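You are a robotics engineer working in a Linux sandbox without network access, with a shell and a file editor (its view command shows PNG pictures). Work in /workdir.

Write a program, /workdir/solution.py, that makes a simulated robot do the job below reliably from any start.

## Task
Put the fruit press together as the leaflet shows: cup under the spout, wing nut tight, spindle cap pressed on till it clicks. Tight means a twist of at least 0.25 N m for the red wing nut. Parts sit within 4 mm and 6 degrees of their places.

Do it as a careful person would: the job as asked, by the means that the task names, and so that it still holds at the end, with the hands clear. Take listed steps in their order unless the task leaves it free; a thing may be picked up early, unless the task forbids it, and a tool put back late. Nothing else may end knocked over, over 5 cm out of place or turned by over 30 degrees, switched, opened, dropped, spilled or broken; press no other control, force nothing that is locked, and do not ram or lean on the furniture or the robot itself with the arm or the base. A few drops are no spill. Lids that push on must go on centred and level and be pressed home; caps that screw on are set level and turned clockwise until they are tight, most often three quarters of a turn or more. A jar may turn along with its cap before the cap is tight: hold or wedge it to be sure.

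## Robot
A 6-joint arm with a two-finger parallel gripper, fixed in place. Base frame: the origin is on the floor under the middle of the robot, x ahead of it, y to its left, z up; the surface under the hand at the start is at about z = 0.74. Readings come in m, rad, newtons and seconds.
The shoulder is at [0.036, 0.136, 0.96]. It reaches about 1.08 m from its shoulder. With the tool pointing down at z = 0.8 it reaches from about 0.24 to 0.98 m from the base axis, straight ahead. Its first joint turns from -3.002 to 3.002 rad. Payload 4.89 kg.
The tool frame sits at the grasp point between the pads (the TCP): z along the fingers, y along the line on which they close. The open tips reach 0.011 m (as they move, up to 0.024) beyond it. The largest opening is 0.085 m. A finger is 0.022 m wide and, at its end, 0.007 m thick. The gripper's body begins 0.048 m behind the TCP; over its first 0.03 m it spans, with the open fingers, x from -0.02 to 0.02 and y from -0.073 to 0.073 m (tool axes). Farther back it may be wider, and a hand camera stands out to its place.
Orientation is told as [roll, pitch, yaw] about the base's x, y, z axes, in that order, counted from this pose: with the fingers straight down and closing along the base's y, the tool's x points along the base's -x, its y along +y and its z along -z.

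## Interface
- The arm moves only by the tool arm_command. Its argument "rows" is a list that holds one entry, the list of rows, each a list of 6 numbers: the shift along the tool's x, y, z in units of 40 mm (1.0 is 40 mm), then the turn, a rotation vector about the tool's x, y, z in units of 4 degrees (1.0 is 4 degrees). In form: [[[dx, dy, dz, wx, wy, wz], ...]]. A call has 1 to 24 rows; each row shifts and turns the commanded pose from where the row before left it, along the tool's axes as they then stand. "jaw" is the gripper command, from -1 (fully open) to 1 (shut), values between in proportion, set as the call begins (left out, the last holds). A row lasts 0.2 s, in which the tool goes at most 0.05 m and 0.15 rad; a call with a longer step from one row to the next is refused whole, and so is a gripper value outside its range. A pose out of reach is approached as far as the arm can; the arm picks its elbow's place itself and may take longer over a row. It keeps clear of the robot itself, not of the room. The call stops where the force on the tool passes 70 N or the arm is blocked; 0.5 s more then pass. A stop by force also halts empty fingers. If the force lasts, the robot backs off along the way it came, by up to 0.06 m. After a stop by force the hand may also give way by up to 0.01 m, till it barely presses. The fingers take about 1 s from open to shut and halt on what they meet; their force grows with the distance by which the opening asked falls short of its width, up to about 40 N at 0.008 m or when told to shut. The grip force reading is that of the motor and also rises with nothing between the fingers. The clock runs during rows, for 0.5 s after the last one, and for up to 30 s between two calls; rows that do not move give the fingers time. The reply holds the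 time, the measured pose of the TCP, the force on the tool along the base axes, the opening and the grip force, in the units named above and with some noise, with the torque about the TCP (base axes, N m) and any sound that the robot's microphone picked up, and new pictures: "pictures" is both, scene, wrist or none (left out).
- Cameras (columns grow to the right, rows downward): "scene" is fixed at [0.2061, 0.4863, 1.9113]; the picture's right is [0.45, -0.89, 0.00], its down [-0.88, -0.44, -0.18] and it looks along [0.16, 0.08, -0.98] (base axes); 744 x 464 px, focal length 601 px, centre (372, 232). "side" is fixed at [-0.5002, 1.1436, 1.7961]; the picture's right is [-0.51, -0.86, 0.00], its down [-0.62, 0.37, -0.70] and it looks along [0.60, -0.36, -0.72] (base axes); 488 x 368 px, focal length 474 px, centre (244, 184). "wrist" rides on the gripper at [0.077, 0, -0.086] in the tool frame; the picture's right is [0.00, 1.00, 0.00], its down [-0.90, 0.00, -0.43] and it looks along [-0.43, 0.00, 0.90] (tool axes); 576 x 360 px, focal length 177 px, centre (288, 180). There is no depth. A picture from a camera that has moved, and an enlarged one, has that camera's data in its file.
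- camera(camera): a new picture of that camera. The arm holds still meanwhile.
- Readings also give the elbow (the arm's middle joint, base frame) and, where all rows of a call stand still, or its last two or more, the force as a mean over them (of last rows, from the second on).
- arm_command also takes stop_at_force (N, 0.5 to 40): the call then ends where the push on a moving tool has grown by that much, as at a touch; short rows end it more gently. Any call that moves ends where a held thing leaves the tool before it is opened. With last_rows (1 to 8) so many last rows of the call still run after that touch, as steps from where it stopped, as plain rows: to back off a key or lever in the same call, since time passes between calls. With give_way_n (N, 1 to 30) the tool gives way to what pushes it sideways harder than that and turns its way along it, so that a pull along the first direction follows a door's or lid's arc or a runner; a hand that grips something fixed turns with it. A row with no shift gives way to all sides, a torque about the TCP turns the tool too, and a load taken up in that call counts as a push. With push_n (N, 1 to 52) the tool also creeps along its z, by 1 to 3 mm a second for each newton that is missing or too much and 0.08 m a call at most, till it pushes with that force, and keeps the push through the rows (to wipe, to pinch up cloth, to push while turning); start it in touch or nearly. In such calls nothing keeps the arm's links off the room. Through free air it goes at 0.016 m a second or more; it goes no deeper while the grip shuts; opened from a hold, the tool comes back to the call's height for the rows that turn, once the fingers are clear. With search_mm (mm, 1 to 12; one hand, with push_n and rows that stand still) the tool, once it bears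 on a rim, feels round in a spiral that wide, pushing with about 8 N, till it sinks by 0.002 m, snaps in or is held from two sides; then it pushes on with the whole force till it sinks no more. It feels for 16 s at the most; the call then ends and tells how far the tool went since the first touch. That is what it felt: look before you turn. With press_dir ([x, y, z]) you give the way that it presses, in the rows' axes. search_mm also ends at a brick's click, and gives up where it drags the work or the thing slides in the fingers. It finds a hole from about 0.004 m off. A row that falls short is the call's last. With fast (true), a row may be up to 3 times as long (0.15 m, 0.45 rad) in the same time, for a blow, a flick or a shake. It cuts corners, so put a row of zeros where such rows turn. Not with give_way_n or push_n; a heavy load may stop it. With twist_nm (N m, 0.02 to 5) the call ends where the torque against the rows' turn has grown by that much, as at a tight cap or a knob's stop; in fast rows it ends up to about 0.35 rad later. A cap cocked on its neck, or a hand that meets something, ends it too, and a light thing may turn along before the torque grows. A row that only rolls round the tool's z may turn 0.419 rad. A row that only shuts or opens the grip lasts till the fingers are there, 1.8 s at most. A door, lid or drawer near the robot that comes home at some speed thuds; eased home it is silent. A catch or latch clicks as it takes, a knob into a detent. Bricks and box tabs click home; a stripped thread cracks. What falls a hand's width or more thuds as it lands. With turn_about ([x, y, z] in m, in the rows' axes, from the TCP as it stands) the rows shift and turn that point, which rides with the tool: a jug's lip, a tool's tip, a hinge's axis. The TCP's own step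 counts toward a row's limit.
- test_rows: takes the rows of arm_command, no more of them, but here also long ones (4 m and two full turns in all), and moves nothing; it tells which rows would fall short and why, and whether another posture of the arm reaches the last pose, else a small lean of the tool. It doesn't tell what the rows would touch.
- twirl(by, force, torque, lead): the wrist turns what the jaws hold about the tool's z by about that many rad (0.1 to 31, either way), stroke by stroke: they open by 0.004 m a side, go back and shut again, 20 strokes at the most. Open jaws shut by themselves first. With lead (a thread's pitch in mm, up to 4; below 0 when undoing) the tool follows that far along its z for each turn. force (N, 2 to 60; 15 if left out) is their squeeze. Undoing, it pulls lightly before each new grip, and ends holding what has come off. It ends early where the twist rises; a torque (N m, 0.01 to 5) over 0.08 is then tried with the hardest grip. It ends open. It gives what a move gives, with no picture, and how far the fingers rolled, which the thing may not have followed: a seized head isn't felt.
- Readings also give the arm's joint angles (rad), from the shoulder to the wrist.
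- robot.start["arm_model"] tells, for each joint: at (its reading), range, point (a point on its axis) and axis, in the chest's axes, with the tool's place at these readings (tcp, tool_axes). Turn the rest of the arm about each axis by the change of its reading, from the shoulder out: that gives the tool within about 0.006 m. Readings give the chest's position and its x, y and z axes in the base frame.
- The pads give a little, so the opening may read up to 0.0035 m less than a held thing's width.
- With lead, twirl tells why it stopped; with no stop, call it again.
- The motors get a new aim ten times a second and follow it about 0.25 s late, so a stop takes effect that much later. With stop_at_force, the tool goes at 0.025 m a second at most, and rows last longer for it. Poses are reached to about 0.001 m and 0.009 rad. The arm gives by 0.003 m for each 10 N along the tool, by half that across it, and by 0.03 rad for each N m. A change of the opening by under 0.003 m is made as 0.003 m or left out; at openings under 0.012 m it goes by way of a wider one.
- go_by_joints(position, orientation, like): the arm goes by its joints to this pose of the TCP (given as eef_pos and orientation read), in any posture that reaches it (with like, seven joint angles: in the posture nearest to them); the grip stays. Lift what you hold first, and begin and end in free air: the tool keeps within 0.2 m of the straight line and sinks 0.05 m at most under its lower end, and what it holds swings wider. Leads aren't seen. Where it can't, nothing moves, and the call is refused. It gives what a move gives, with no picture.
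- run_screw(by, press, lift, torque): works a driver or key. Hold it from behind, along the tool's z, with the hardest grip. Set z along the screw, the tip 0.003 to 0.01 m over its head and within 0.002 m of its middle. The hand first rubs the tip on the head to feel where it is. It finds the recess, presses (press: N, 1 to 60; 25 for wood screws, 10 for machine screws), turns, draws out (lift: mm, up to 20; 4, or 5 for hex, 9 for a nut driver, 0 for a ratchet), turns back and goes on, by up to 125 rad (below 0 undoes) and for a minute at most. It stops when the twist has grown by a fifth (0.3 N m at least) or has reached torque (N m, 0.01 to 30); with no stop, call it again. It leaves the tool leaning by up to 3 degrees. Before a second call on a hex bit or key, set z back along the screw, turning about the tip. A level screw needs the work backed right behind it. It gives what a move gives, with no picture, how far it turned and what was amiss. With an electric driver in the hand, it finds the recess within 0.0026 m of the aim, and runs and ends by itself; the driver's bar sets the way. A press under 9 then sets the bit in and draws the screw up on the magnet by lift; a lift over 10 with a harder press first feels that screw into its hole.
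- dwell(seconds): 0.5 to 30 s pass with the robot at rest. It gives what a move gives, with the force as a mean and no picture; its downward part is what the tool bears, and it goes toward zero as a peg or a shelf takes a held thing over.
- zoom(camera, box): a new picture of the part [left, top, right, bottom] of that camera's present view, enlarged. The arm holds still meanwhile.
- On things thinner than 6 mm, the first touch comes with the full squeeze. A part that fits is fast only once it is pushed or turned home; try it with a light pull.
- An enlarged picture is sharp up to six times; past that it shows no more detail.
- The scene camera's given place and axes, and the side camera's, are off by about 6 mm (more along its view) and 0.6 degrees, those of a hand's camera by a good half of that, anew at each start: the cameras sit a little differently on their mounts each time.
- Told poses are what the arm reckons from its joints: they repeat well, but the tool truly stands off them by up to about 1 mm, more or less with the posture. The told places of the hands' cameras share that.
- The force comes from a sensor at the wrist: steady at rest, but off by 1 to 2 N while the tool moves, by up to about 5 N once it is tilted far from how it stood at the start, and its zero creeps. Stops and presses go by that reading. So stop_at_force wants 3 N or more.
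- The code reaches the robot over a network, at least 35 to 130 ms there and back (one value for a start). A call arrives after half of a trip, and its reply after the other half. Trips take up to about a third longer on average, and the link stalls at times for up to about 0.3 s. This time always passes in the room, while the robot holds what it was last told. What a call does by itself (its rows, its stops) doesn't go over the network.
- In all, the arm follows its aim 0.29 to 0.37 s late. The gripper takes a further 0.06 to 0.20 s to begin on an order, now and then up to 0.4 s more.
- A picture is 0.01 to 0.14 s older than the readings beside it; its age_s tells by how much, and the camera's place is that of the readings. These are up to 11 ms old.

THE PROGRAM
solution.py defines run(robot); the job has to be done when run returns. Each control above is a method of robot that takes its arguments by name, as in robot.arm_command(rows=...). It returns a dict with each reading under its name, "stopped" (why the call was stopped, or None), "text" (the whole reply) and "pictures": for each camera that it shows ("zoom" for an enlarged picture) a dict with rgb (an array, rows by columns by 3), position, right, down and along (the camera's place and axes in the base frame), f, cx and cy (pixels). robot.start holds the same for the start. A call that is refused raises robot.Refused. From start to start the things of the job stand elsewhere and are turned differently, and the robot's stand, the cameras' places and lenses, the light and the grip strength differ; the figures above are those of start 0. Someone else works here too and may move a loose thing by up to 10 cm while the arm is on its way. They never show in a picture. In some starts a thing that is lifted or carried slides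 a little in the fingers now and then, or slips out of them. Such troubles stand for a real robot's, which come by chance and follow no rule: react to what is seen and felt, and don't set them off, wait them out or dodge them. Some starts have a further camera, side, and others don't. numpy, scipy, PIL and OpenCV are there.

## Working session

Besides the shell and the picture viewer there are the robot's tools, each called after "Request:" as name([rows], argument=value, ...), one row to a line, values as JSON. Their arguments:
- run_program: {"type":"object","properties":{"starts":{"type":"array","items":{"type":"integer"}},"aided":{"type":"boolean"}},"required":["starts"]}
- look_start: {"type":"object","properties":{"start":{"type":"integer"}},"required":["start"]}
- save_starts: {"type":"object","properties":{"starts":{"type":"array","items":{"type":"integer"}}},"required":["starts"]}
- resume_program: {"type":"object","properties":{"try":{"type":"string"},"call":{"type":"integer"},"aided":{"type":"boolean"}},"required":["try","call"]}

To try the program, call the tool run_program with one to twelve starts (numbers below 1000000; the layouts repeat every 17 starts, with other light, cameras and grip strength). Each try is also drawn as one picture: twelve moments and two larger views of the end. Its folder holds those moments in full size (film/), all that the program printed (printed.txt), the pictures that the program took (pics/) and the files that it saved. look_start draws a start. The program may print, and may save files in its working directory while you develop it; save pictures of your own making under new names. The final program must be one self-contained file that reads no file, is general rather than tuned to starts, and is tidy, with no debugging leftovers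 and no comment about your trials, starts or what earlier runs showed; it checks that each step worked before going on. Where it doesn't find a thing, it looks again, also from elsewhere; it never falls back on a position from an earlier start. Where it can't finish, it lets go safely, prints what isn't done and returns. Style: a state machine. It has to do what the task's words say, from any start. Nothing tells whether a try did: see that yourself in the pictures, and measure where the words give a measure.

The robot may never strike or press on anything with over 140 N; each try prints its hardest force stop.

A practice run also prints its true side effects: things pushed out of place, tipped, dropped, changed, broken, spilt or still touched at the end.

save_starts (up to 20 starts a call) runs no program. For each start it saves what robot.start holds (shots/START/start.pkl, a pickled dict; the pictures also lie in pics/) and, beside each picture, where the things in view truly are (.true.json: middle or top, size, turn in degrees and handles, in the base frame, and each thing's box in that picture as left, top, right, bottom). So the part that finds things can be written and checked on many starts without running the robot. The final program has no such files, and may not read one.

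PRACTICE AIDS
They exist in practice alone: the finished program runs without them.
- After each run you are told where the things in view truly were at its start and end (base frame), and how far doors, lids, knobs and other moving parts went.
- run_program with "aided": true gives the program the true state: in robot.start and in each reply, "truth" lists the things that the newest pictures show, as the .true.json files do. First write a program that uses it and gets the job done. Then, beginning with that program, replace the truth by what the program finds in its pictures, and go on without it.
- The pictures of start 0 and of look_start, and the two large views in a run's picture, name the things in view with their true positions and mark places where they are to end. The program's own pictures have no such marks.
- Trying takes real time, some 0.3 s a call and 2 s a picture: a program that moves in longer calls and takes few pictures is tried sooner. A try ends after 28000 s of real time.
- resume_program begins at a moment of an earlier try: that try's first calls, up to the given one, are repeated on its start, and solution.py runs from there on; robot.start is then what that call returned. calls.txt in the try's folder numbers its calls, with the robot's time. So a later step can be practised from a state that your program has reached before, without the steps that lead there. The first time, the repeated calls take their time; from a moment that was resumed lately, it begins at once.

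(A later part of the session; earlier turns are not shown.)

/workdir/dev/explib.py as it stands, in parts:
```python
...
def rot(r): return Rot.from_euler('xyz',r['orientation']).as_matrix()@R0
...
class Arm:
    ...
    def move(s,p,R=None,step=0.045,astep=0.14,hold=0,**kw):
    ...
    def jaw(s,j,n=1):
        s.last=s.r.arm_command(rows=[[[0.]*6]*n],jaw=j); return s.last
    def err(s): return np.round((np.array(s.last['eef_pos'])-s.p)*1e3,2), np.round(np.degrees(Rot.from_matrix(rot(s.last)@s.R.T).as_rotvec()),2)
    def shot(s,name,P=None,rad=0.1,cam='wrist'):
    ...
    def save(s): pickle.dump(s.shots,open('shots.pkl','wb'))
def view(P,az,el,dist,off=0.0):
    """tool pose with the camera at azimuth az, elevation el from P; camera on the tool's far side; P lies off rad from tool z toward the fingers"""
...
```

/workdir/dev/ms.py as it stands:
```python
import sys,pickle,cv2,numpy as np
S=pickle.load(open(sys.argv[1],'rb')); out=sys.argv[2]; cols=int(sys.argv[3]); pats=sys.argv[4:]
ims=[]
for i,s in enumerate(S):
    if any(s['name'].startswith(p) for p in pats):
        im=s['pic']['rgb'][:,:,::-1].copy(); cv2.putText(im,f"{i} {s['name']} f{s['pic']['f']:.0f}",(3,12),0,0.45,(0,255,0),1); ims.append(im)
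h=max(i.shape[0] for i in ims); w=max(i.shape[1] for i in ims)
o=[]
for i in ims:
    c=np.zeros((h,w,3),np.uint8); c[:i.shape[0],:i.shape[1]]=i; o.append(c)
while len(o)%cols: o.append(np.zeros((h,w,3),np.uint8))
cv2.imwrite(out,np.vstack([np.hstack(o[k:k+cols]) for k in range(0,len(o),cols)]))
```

View /workdir/pics/m1.png

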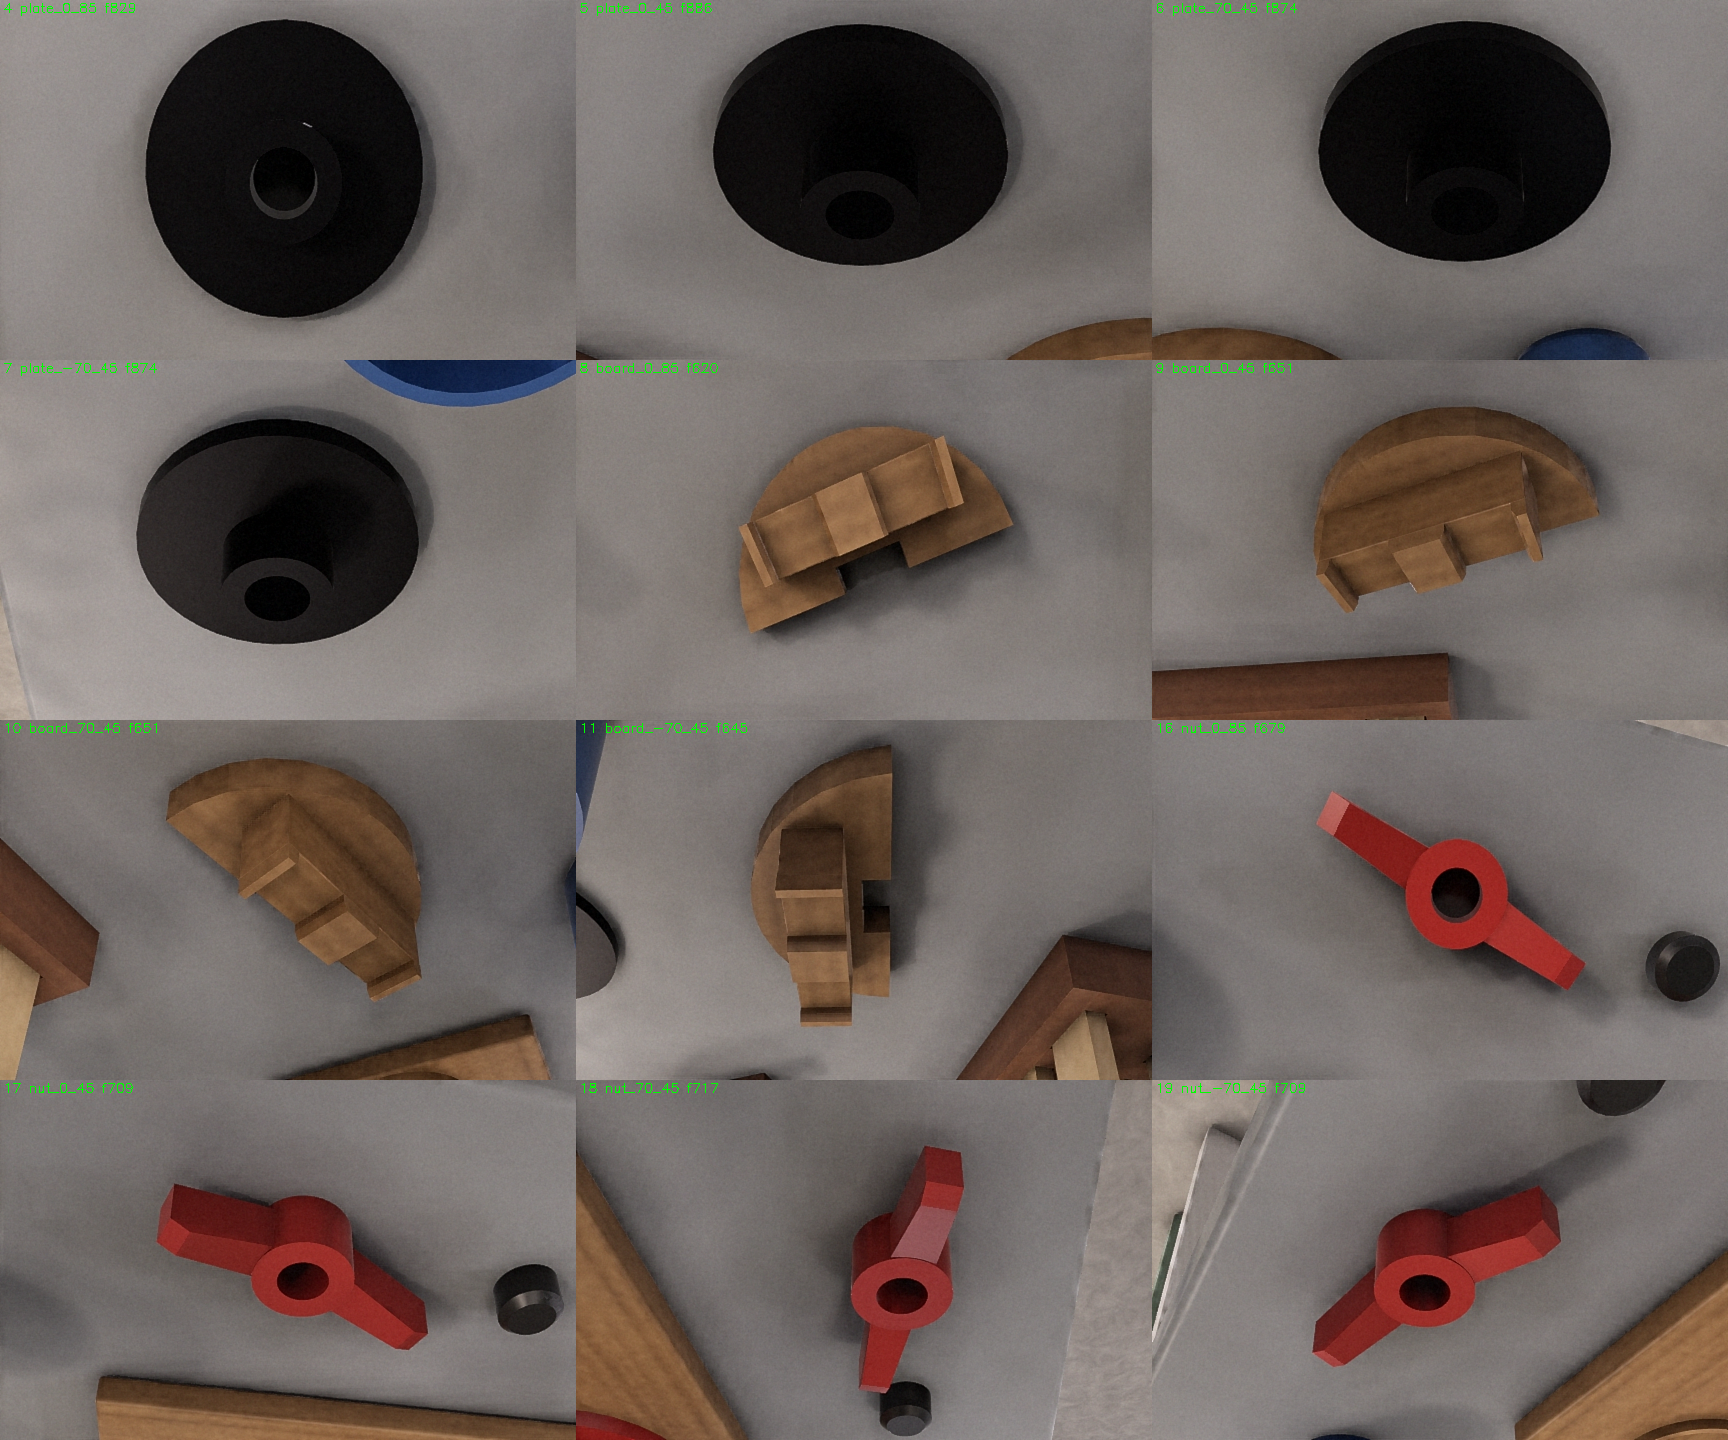

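View /workdir/pics/m2.png

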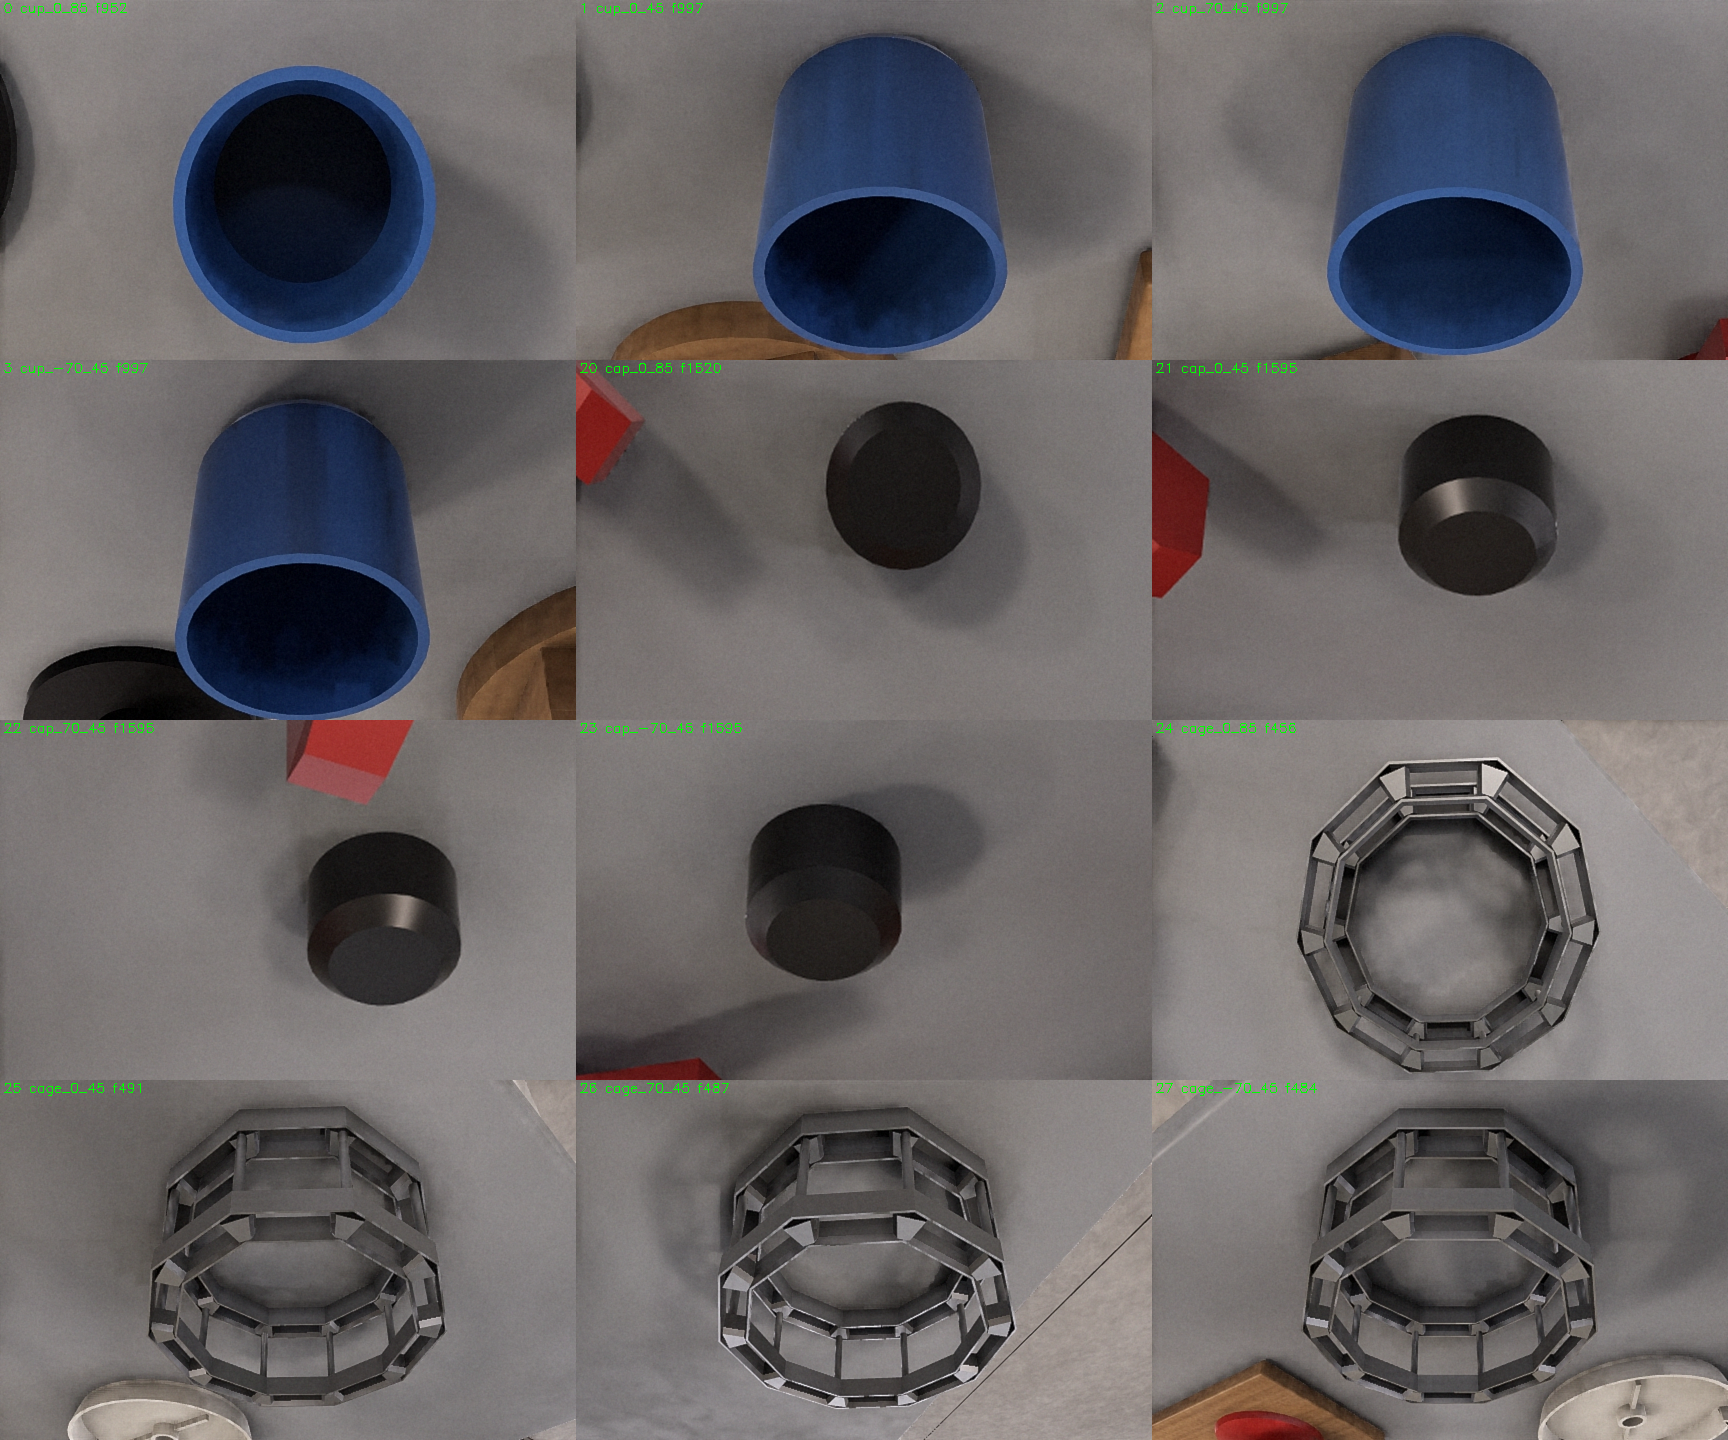

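```bash
cd /workdir; sed -n 1,14p runs/003_start7/calls.txt; cat >> dev/explib.py <<'E'
def ik(p,R):
    w=np.array(p)-0.242*R[:,2]-[0.06,0,0.96]
    r=np.hypot(w[0],w[1])
    q1=np.arctan2(w[1],w[0])-np.arcsin(0.134/r)
    n=np.array([-np.sin(q1),np.cos(q1),0]); u=np.array([np.cos(q1),np.sin(q1),0])
    a5=np.cross(n,R[:,2]); a5/=np.linalg.norm(a5)
    c=w+0.1*a5
    d=np.hypot(c@u,c[2])
    q6=-np.arctan2(np.cross(R[:,0],a5)@R[:,2],R[:,0]@a5)
    return q1,d,q6
def move2(s,p,R=None,fast=True,**kw):
    s.p=np.array(s.last['eef_pos']); s.R=rot(s.last)
    k=2.5 if fast else 1
    if fast: kw['fast']=True
    r=s.move(p,R,step=0.045*k,astep=0.14*k,**kw)
    return r
E
cat > dev/e2.py <<'E'
def run(robot):
    a=Arm(robot); t0=time.time()
    c=robot.start['pictures']['scene']
    T={t['name']:t for t in robot.start['truth']}
    st=np.mean([t['centre'] for t in robot.start['truth'] if t['name']=='stave'],0)
    def go(p,R):
        q=ik(p,R)
        if q[1]>0.81: print('unreachable',q); return False
        if a.last['eef_pos'][2]<1.02: move2(a,[a.p[0],a.p[1],1.05],rot(a.last))
        if p[2]<1.02: move2(a,[p[0],p[1],1.05],R)
        r=move2(a,p,R,hold=1)
        print(np.round(q,3),a.err(),r['joint angles'],r['force'],r['time_s'],round(time.time()-t0,1))
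        return True
    S=np.array(T['press stand']['centre']); S[2]=.83
    for k,P,rad,dist,views in (('stand',S,.14,.40,((0,88,5),(0,40,10),(75,35,10),(-75,35,10))),
          ('pan',T['white juice pan']['centre'],.11,.3,((0,65,0),(30,40,10),(-40,40,10))),
          ('cage',T['hoop cage']['centre'],.085,.24,((0,88,5),(0,30,10))),
          ('rack',st,.13,.3,((0,70,0),(0,35,10),(40,40,10)))):
        P=np.array(P)
        base=np.degrees(np.arctan2(P[1],P[0]-.06))+180
        for az,el,off in views:
            p,R=view(P,base+az,el,dist,off)
            print(k,az,el,end=' ')
            if not go(p,R): continue
            a.shot(f'{k}_{az}_{el}',P,rad)
            if k=='stand':
                y=np.radians(T['press stand']['yaw']); e=np.array([-np.sin(y),np.cos(y),0])
                a.shot(f'tip_{az}_{el}',np.r_[(S+e*.046)[:2],.92],.05)
                a.shot(f'fork_{az}_{el}',np.r_[(S-e*.05)[:2],.79],.06)
            if k=='cage':
                for j in (-1,1):
                    a.shot(f'slot_{az}_{el}_{j}',P+[0,0,.03]+j*.06*np.array([np.cos(np.radians(base)),np.sin(np.radians(base)),0]),.035)
            if k=='rack': a.shot(f'stave_{az}_{el}',P,.06)
    # gripper outline, fingers level, seen from above
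    P=np.array([.45,.25,1.2])
    z=np.array([np.cos(.5),np.sin(.5),0])
    for nm,x in (('A',np.array([0,0,-1.])),('B',np.array([-z[1],z[0],0]))):
        R=np.c_[x,np.cross(z,x),z]
        go(P,R)
        for j in ((-1,0,.5,.8,1) if nm=='A' else (1,)):
            r=a.jaw(j); print(j,r['grip_width'],r['finger_force'],r['time_s'])
            a.shot(f'grip{nm}{j}',P-z*.06,.1,'scene')
            if nm=='A': a.shot(f'fing{j}')
    print(a.last['text'])
    a.save()
E
cat dev/explib.py dev/e2.py > solution.py
```

```text
1 0.9 s arm_command
2 3.1 s arm_command
3 4.6 s arm_command
4 4.7 s zoom
5 5.8 s arm_command
6 7.5 s arm_command
7 9.1 s arm_command
8 9.2 s zoom
9 10.5 s arm_command
10 13.0 s arm_command
11 14.7 s arm_command
12 14.8 s zoom
13 16.1 s arm_command
14 20.3 s arm_command
```

Request:
run_program(starts=[4], aided=true)

```text
start 4: the program ran to its end; ended at 55 s after 74 calls; force stops 0; side effects: none; picture: runs/004_start4/film.png
truly, at the start (base frame, m): press stand middle [0.364, 0.528, 0.845], turned -43.0 degrees; blue juice cup middle [0.489, 0.326, 0.766], turned -140.0 degrees; white juice pan middle [0.257, 0.902, 0.751], turned 133.0 degrees; hoop cage middle [0.197, 0.665, 0.773], turned 26.0 degrees; stave middle [0.673, 0.527, 0.792], turned -51.0 degrees; stave middle [0.702, 0.492, 0.792], turned -51.0 degrees; stave middle [0.73, 0.457, 0.792], turned -51.0 degrees; stave middle [0.758, 0.422, 0.792], turned -51.0 degrees; stave middle [0.787, 0.387, 0.792], turned -51.0 degrees; stave middle [0.71, 0.557, 0.792], turned -51.0 degrees; stave middle [0.739, 0.522, 0.792], turned -51.0 degrees; stave middle [0.767, 0.487, 0.792], turned -51.0 degrees; stave middle [0.796, 0.453, 0.792], turned -51.0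 degrees; stave middle [0.824, 0.418, 0.792], turned -51.0 degrees; half-round pressing board middle [0.598, 0.397, 0.761], turned -46.0 degrees; pressing block middle [0.692, 0.325, 0.759], turned -10.0 degrees
truly, at the end (base frame, m): press stand middle [0.364, 0.528, 0.845], turned -43.0 degrees; blue juice cup middle [0.489, 0.326, 0.766], turned -140.0 degrees; white juice pan middle [0.257, 0.902, 0.751], turned 133.0 degrees; hoop cage middle [0.197, 0.665, 0.773], turned 26.0 degrees; stave middle [0.673, 0.527, 0.792], turned -51.0 degrees; stave middle [0.702, 0.492, 0.792], turned -51.0 degrees; stave middle [0.73, 0.457, 0.792], turned -51.0 degrees; stave middle [0.758, 0.422, 0.792], turned -51.0 degrees; stave middle [0.787, 0.387, 0.792], turned -51.0 degrees; stave middle [0.71, 0.557, 0.792], turned -51.0 degrees; stave middle [0.739, 0.522, 0.792], turned -51.0 degrees; stave middle [0.767, 0.487, 0.792], turned -51.0 degrees; stave middle [0.796, 0.453, 0.792], turned -51.0 degrees; stave middle [0.824, 0.418, 0.792], turned -51.0 degrees; half-round pressing board middle [0.598, 0.397, 0.761], turned -46.0 degrees; pressing block middle [0.692, 0.325, 0.759], turned -10.0 degrees
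-0.2 ])) [0.204, 0.347, 0.0, 1.449, 1.297, 0.935, -2.318] [0.7, 0.2, 0.3] 5.9 15.2
stand -75 35 [1.462 0.588 1.784] (array([-0.87, -0.93, -0.57]), array([-0.33, -0.13,  0.15])) [1.464, 0.347, 0.0, 1.538, 1.726, 2.347, 1.785] [0.5, -1.4, -0.7] 8.8 23.2
pan 0 65 [ 1.188  0.725 -0.153] (array([-0.69,  1.08,  0.61]), array([ 0.06, -0.17,  0.11])) [1.189, 0.841, 0.0, 0.955, 2.229, 1.501, -0.155] [1.2, -0.6, 0.2] 12.1 31.9
pan 30 40 [ 0.969  0.609 -0.778] (array([-0.19, -0.31, -0.85]), array([ 0.08,  0.12, -0.12])) [0.969, 0.702, 0.0, 1.463, 2.641, 1.037, -0.775] [1.7, -0.3, -0.2] 15.6 38.7
pan -40 40 [1.412 0.647 0.624] (array([-0.45, -0.77, -0.35]), array([-0.11,  0.29,  0.09])) [1.41, 0.785, 0.0, 1.319, 2.649, 2.019, 0.623] [0.8, -1.1, -0.9] 19.8 47.5
cage 0 88 [ 1.189  0.677 -0.178] (array([ 0.08, -0.4 ,  0.36]), array([-0.17,  0.21, -0.05])) [1.189, 0.689, 0.0, 1.185, 1.819, 1.576, -0.178] [0.3, 0.4, 0.0] 23.6 55.6
cage 0 30 [ 1.027  0.312 -0.224] (array([-0.54, -0.33,  0.39]), array([ 0.03,  0.07, -0.06])) [1.028, 0.431, 0.0, 2.363, 3.637, 1.311, -0.222] [1.4, -0.8, -0.4] 27.8 64.3
rack 0 70 [ 0.422  0.693 -0.169] (array([ 1.29, -0.53, -1.13]), array([-0.07, -0.18, -0.12])) [0.422, 0.665, 0.0, 1.119, 2.131, 1.513, -0.168] [0.2, -0.8, -0.3] 34.8 79.3
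rack 0 35 [ 0.347  0.455 -0.182] (array([-0.08, -0.4 ,  0.09]), array([0.19, 0.23, 0.28])) [0.344, 0.429, 0.0, 1.962, 3.157, 1.384, -0.183] [1.1, -1.5, -0.3] 38.3 86.9
rack 40 40 [ 0.123  0.566 -1.073] (array([ 0.4 , -0.49,  0.25]), array([-0.03, -0.08, -0.03])) [0.122, 0.515, 0.0, 1.613, 2.442, 0.935, -1.073] [0.6, -0.8, -0.6] 41.7 94.1
[-0.     0.226 -0.   ] (array([ 0.1, -2.1, -1.2]), array([ 0.1 , -0.01,  0.17])) [-0.017, -0.25, 0.0, 2.592, 3.915, 1.049, 0.003] [1.5, -2.2, -2.0] 44.8 100.5
-1 0.0852 0.2 45.7
0 0.0428 0.0 47.4
0.5 0.0208 0.1 49.1
0.8 0.0076 0.0 50.6
1 0.0 16.9 51.9
[-0.     0.226  1.571] (array([0.5, 0.3, 0.3]), array([ 0.01, -0.01,  0.05])) [0.0, -0.248, 0.0, 2.585, 3.908, 1.068, 1.571] [1.3, -2.9, -1.5] 54.0 125.9
1 0.0 16.8 54.9
time_s: 54.9
eef_pos: [0.4505, 0.2503, 1.2002]
orientation: [1.571, -0.002, -1.07]
force: [1.4, -2.6, -1.5]
mean force: [1.35, -2.69, -1.56]
wrist_torque: [0.13, -0.17, 0.44]
grip_width: 0.0
finger_force: 16.8
joint angles: [-0.002, -0.248, 0.0, 2.585, 3.908, 1.068, 1.569]
elbow: [-0.0439, 0.007, 1.3719]
joints allow a turn about the tool's z of: [1.396, -4.538]
chest position: [0.0, -0.0001, 0.9599]
chest axes: [[1.0, 0.0, 0.0], [0.0, 1.0, 0.0], [0.0, 0.0, 1.0]]
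```

```bash
cd /workdir; python3 dev/ms.py runs/004_start4/shots.pkl pics/m1.png 3 stand tip fork;  python3 dev/ms.py runs/004_start4/shots.pkl pics/m2.png 3 pan cage slot rack stave; python3 dev/ms.py runs/004_start4/shots.pkl pics/m3.png 3 grip fing0 fing1
```

```text
(no output)
```

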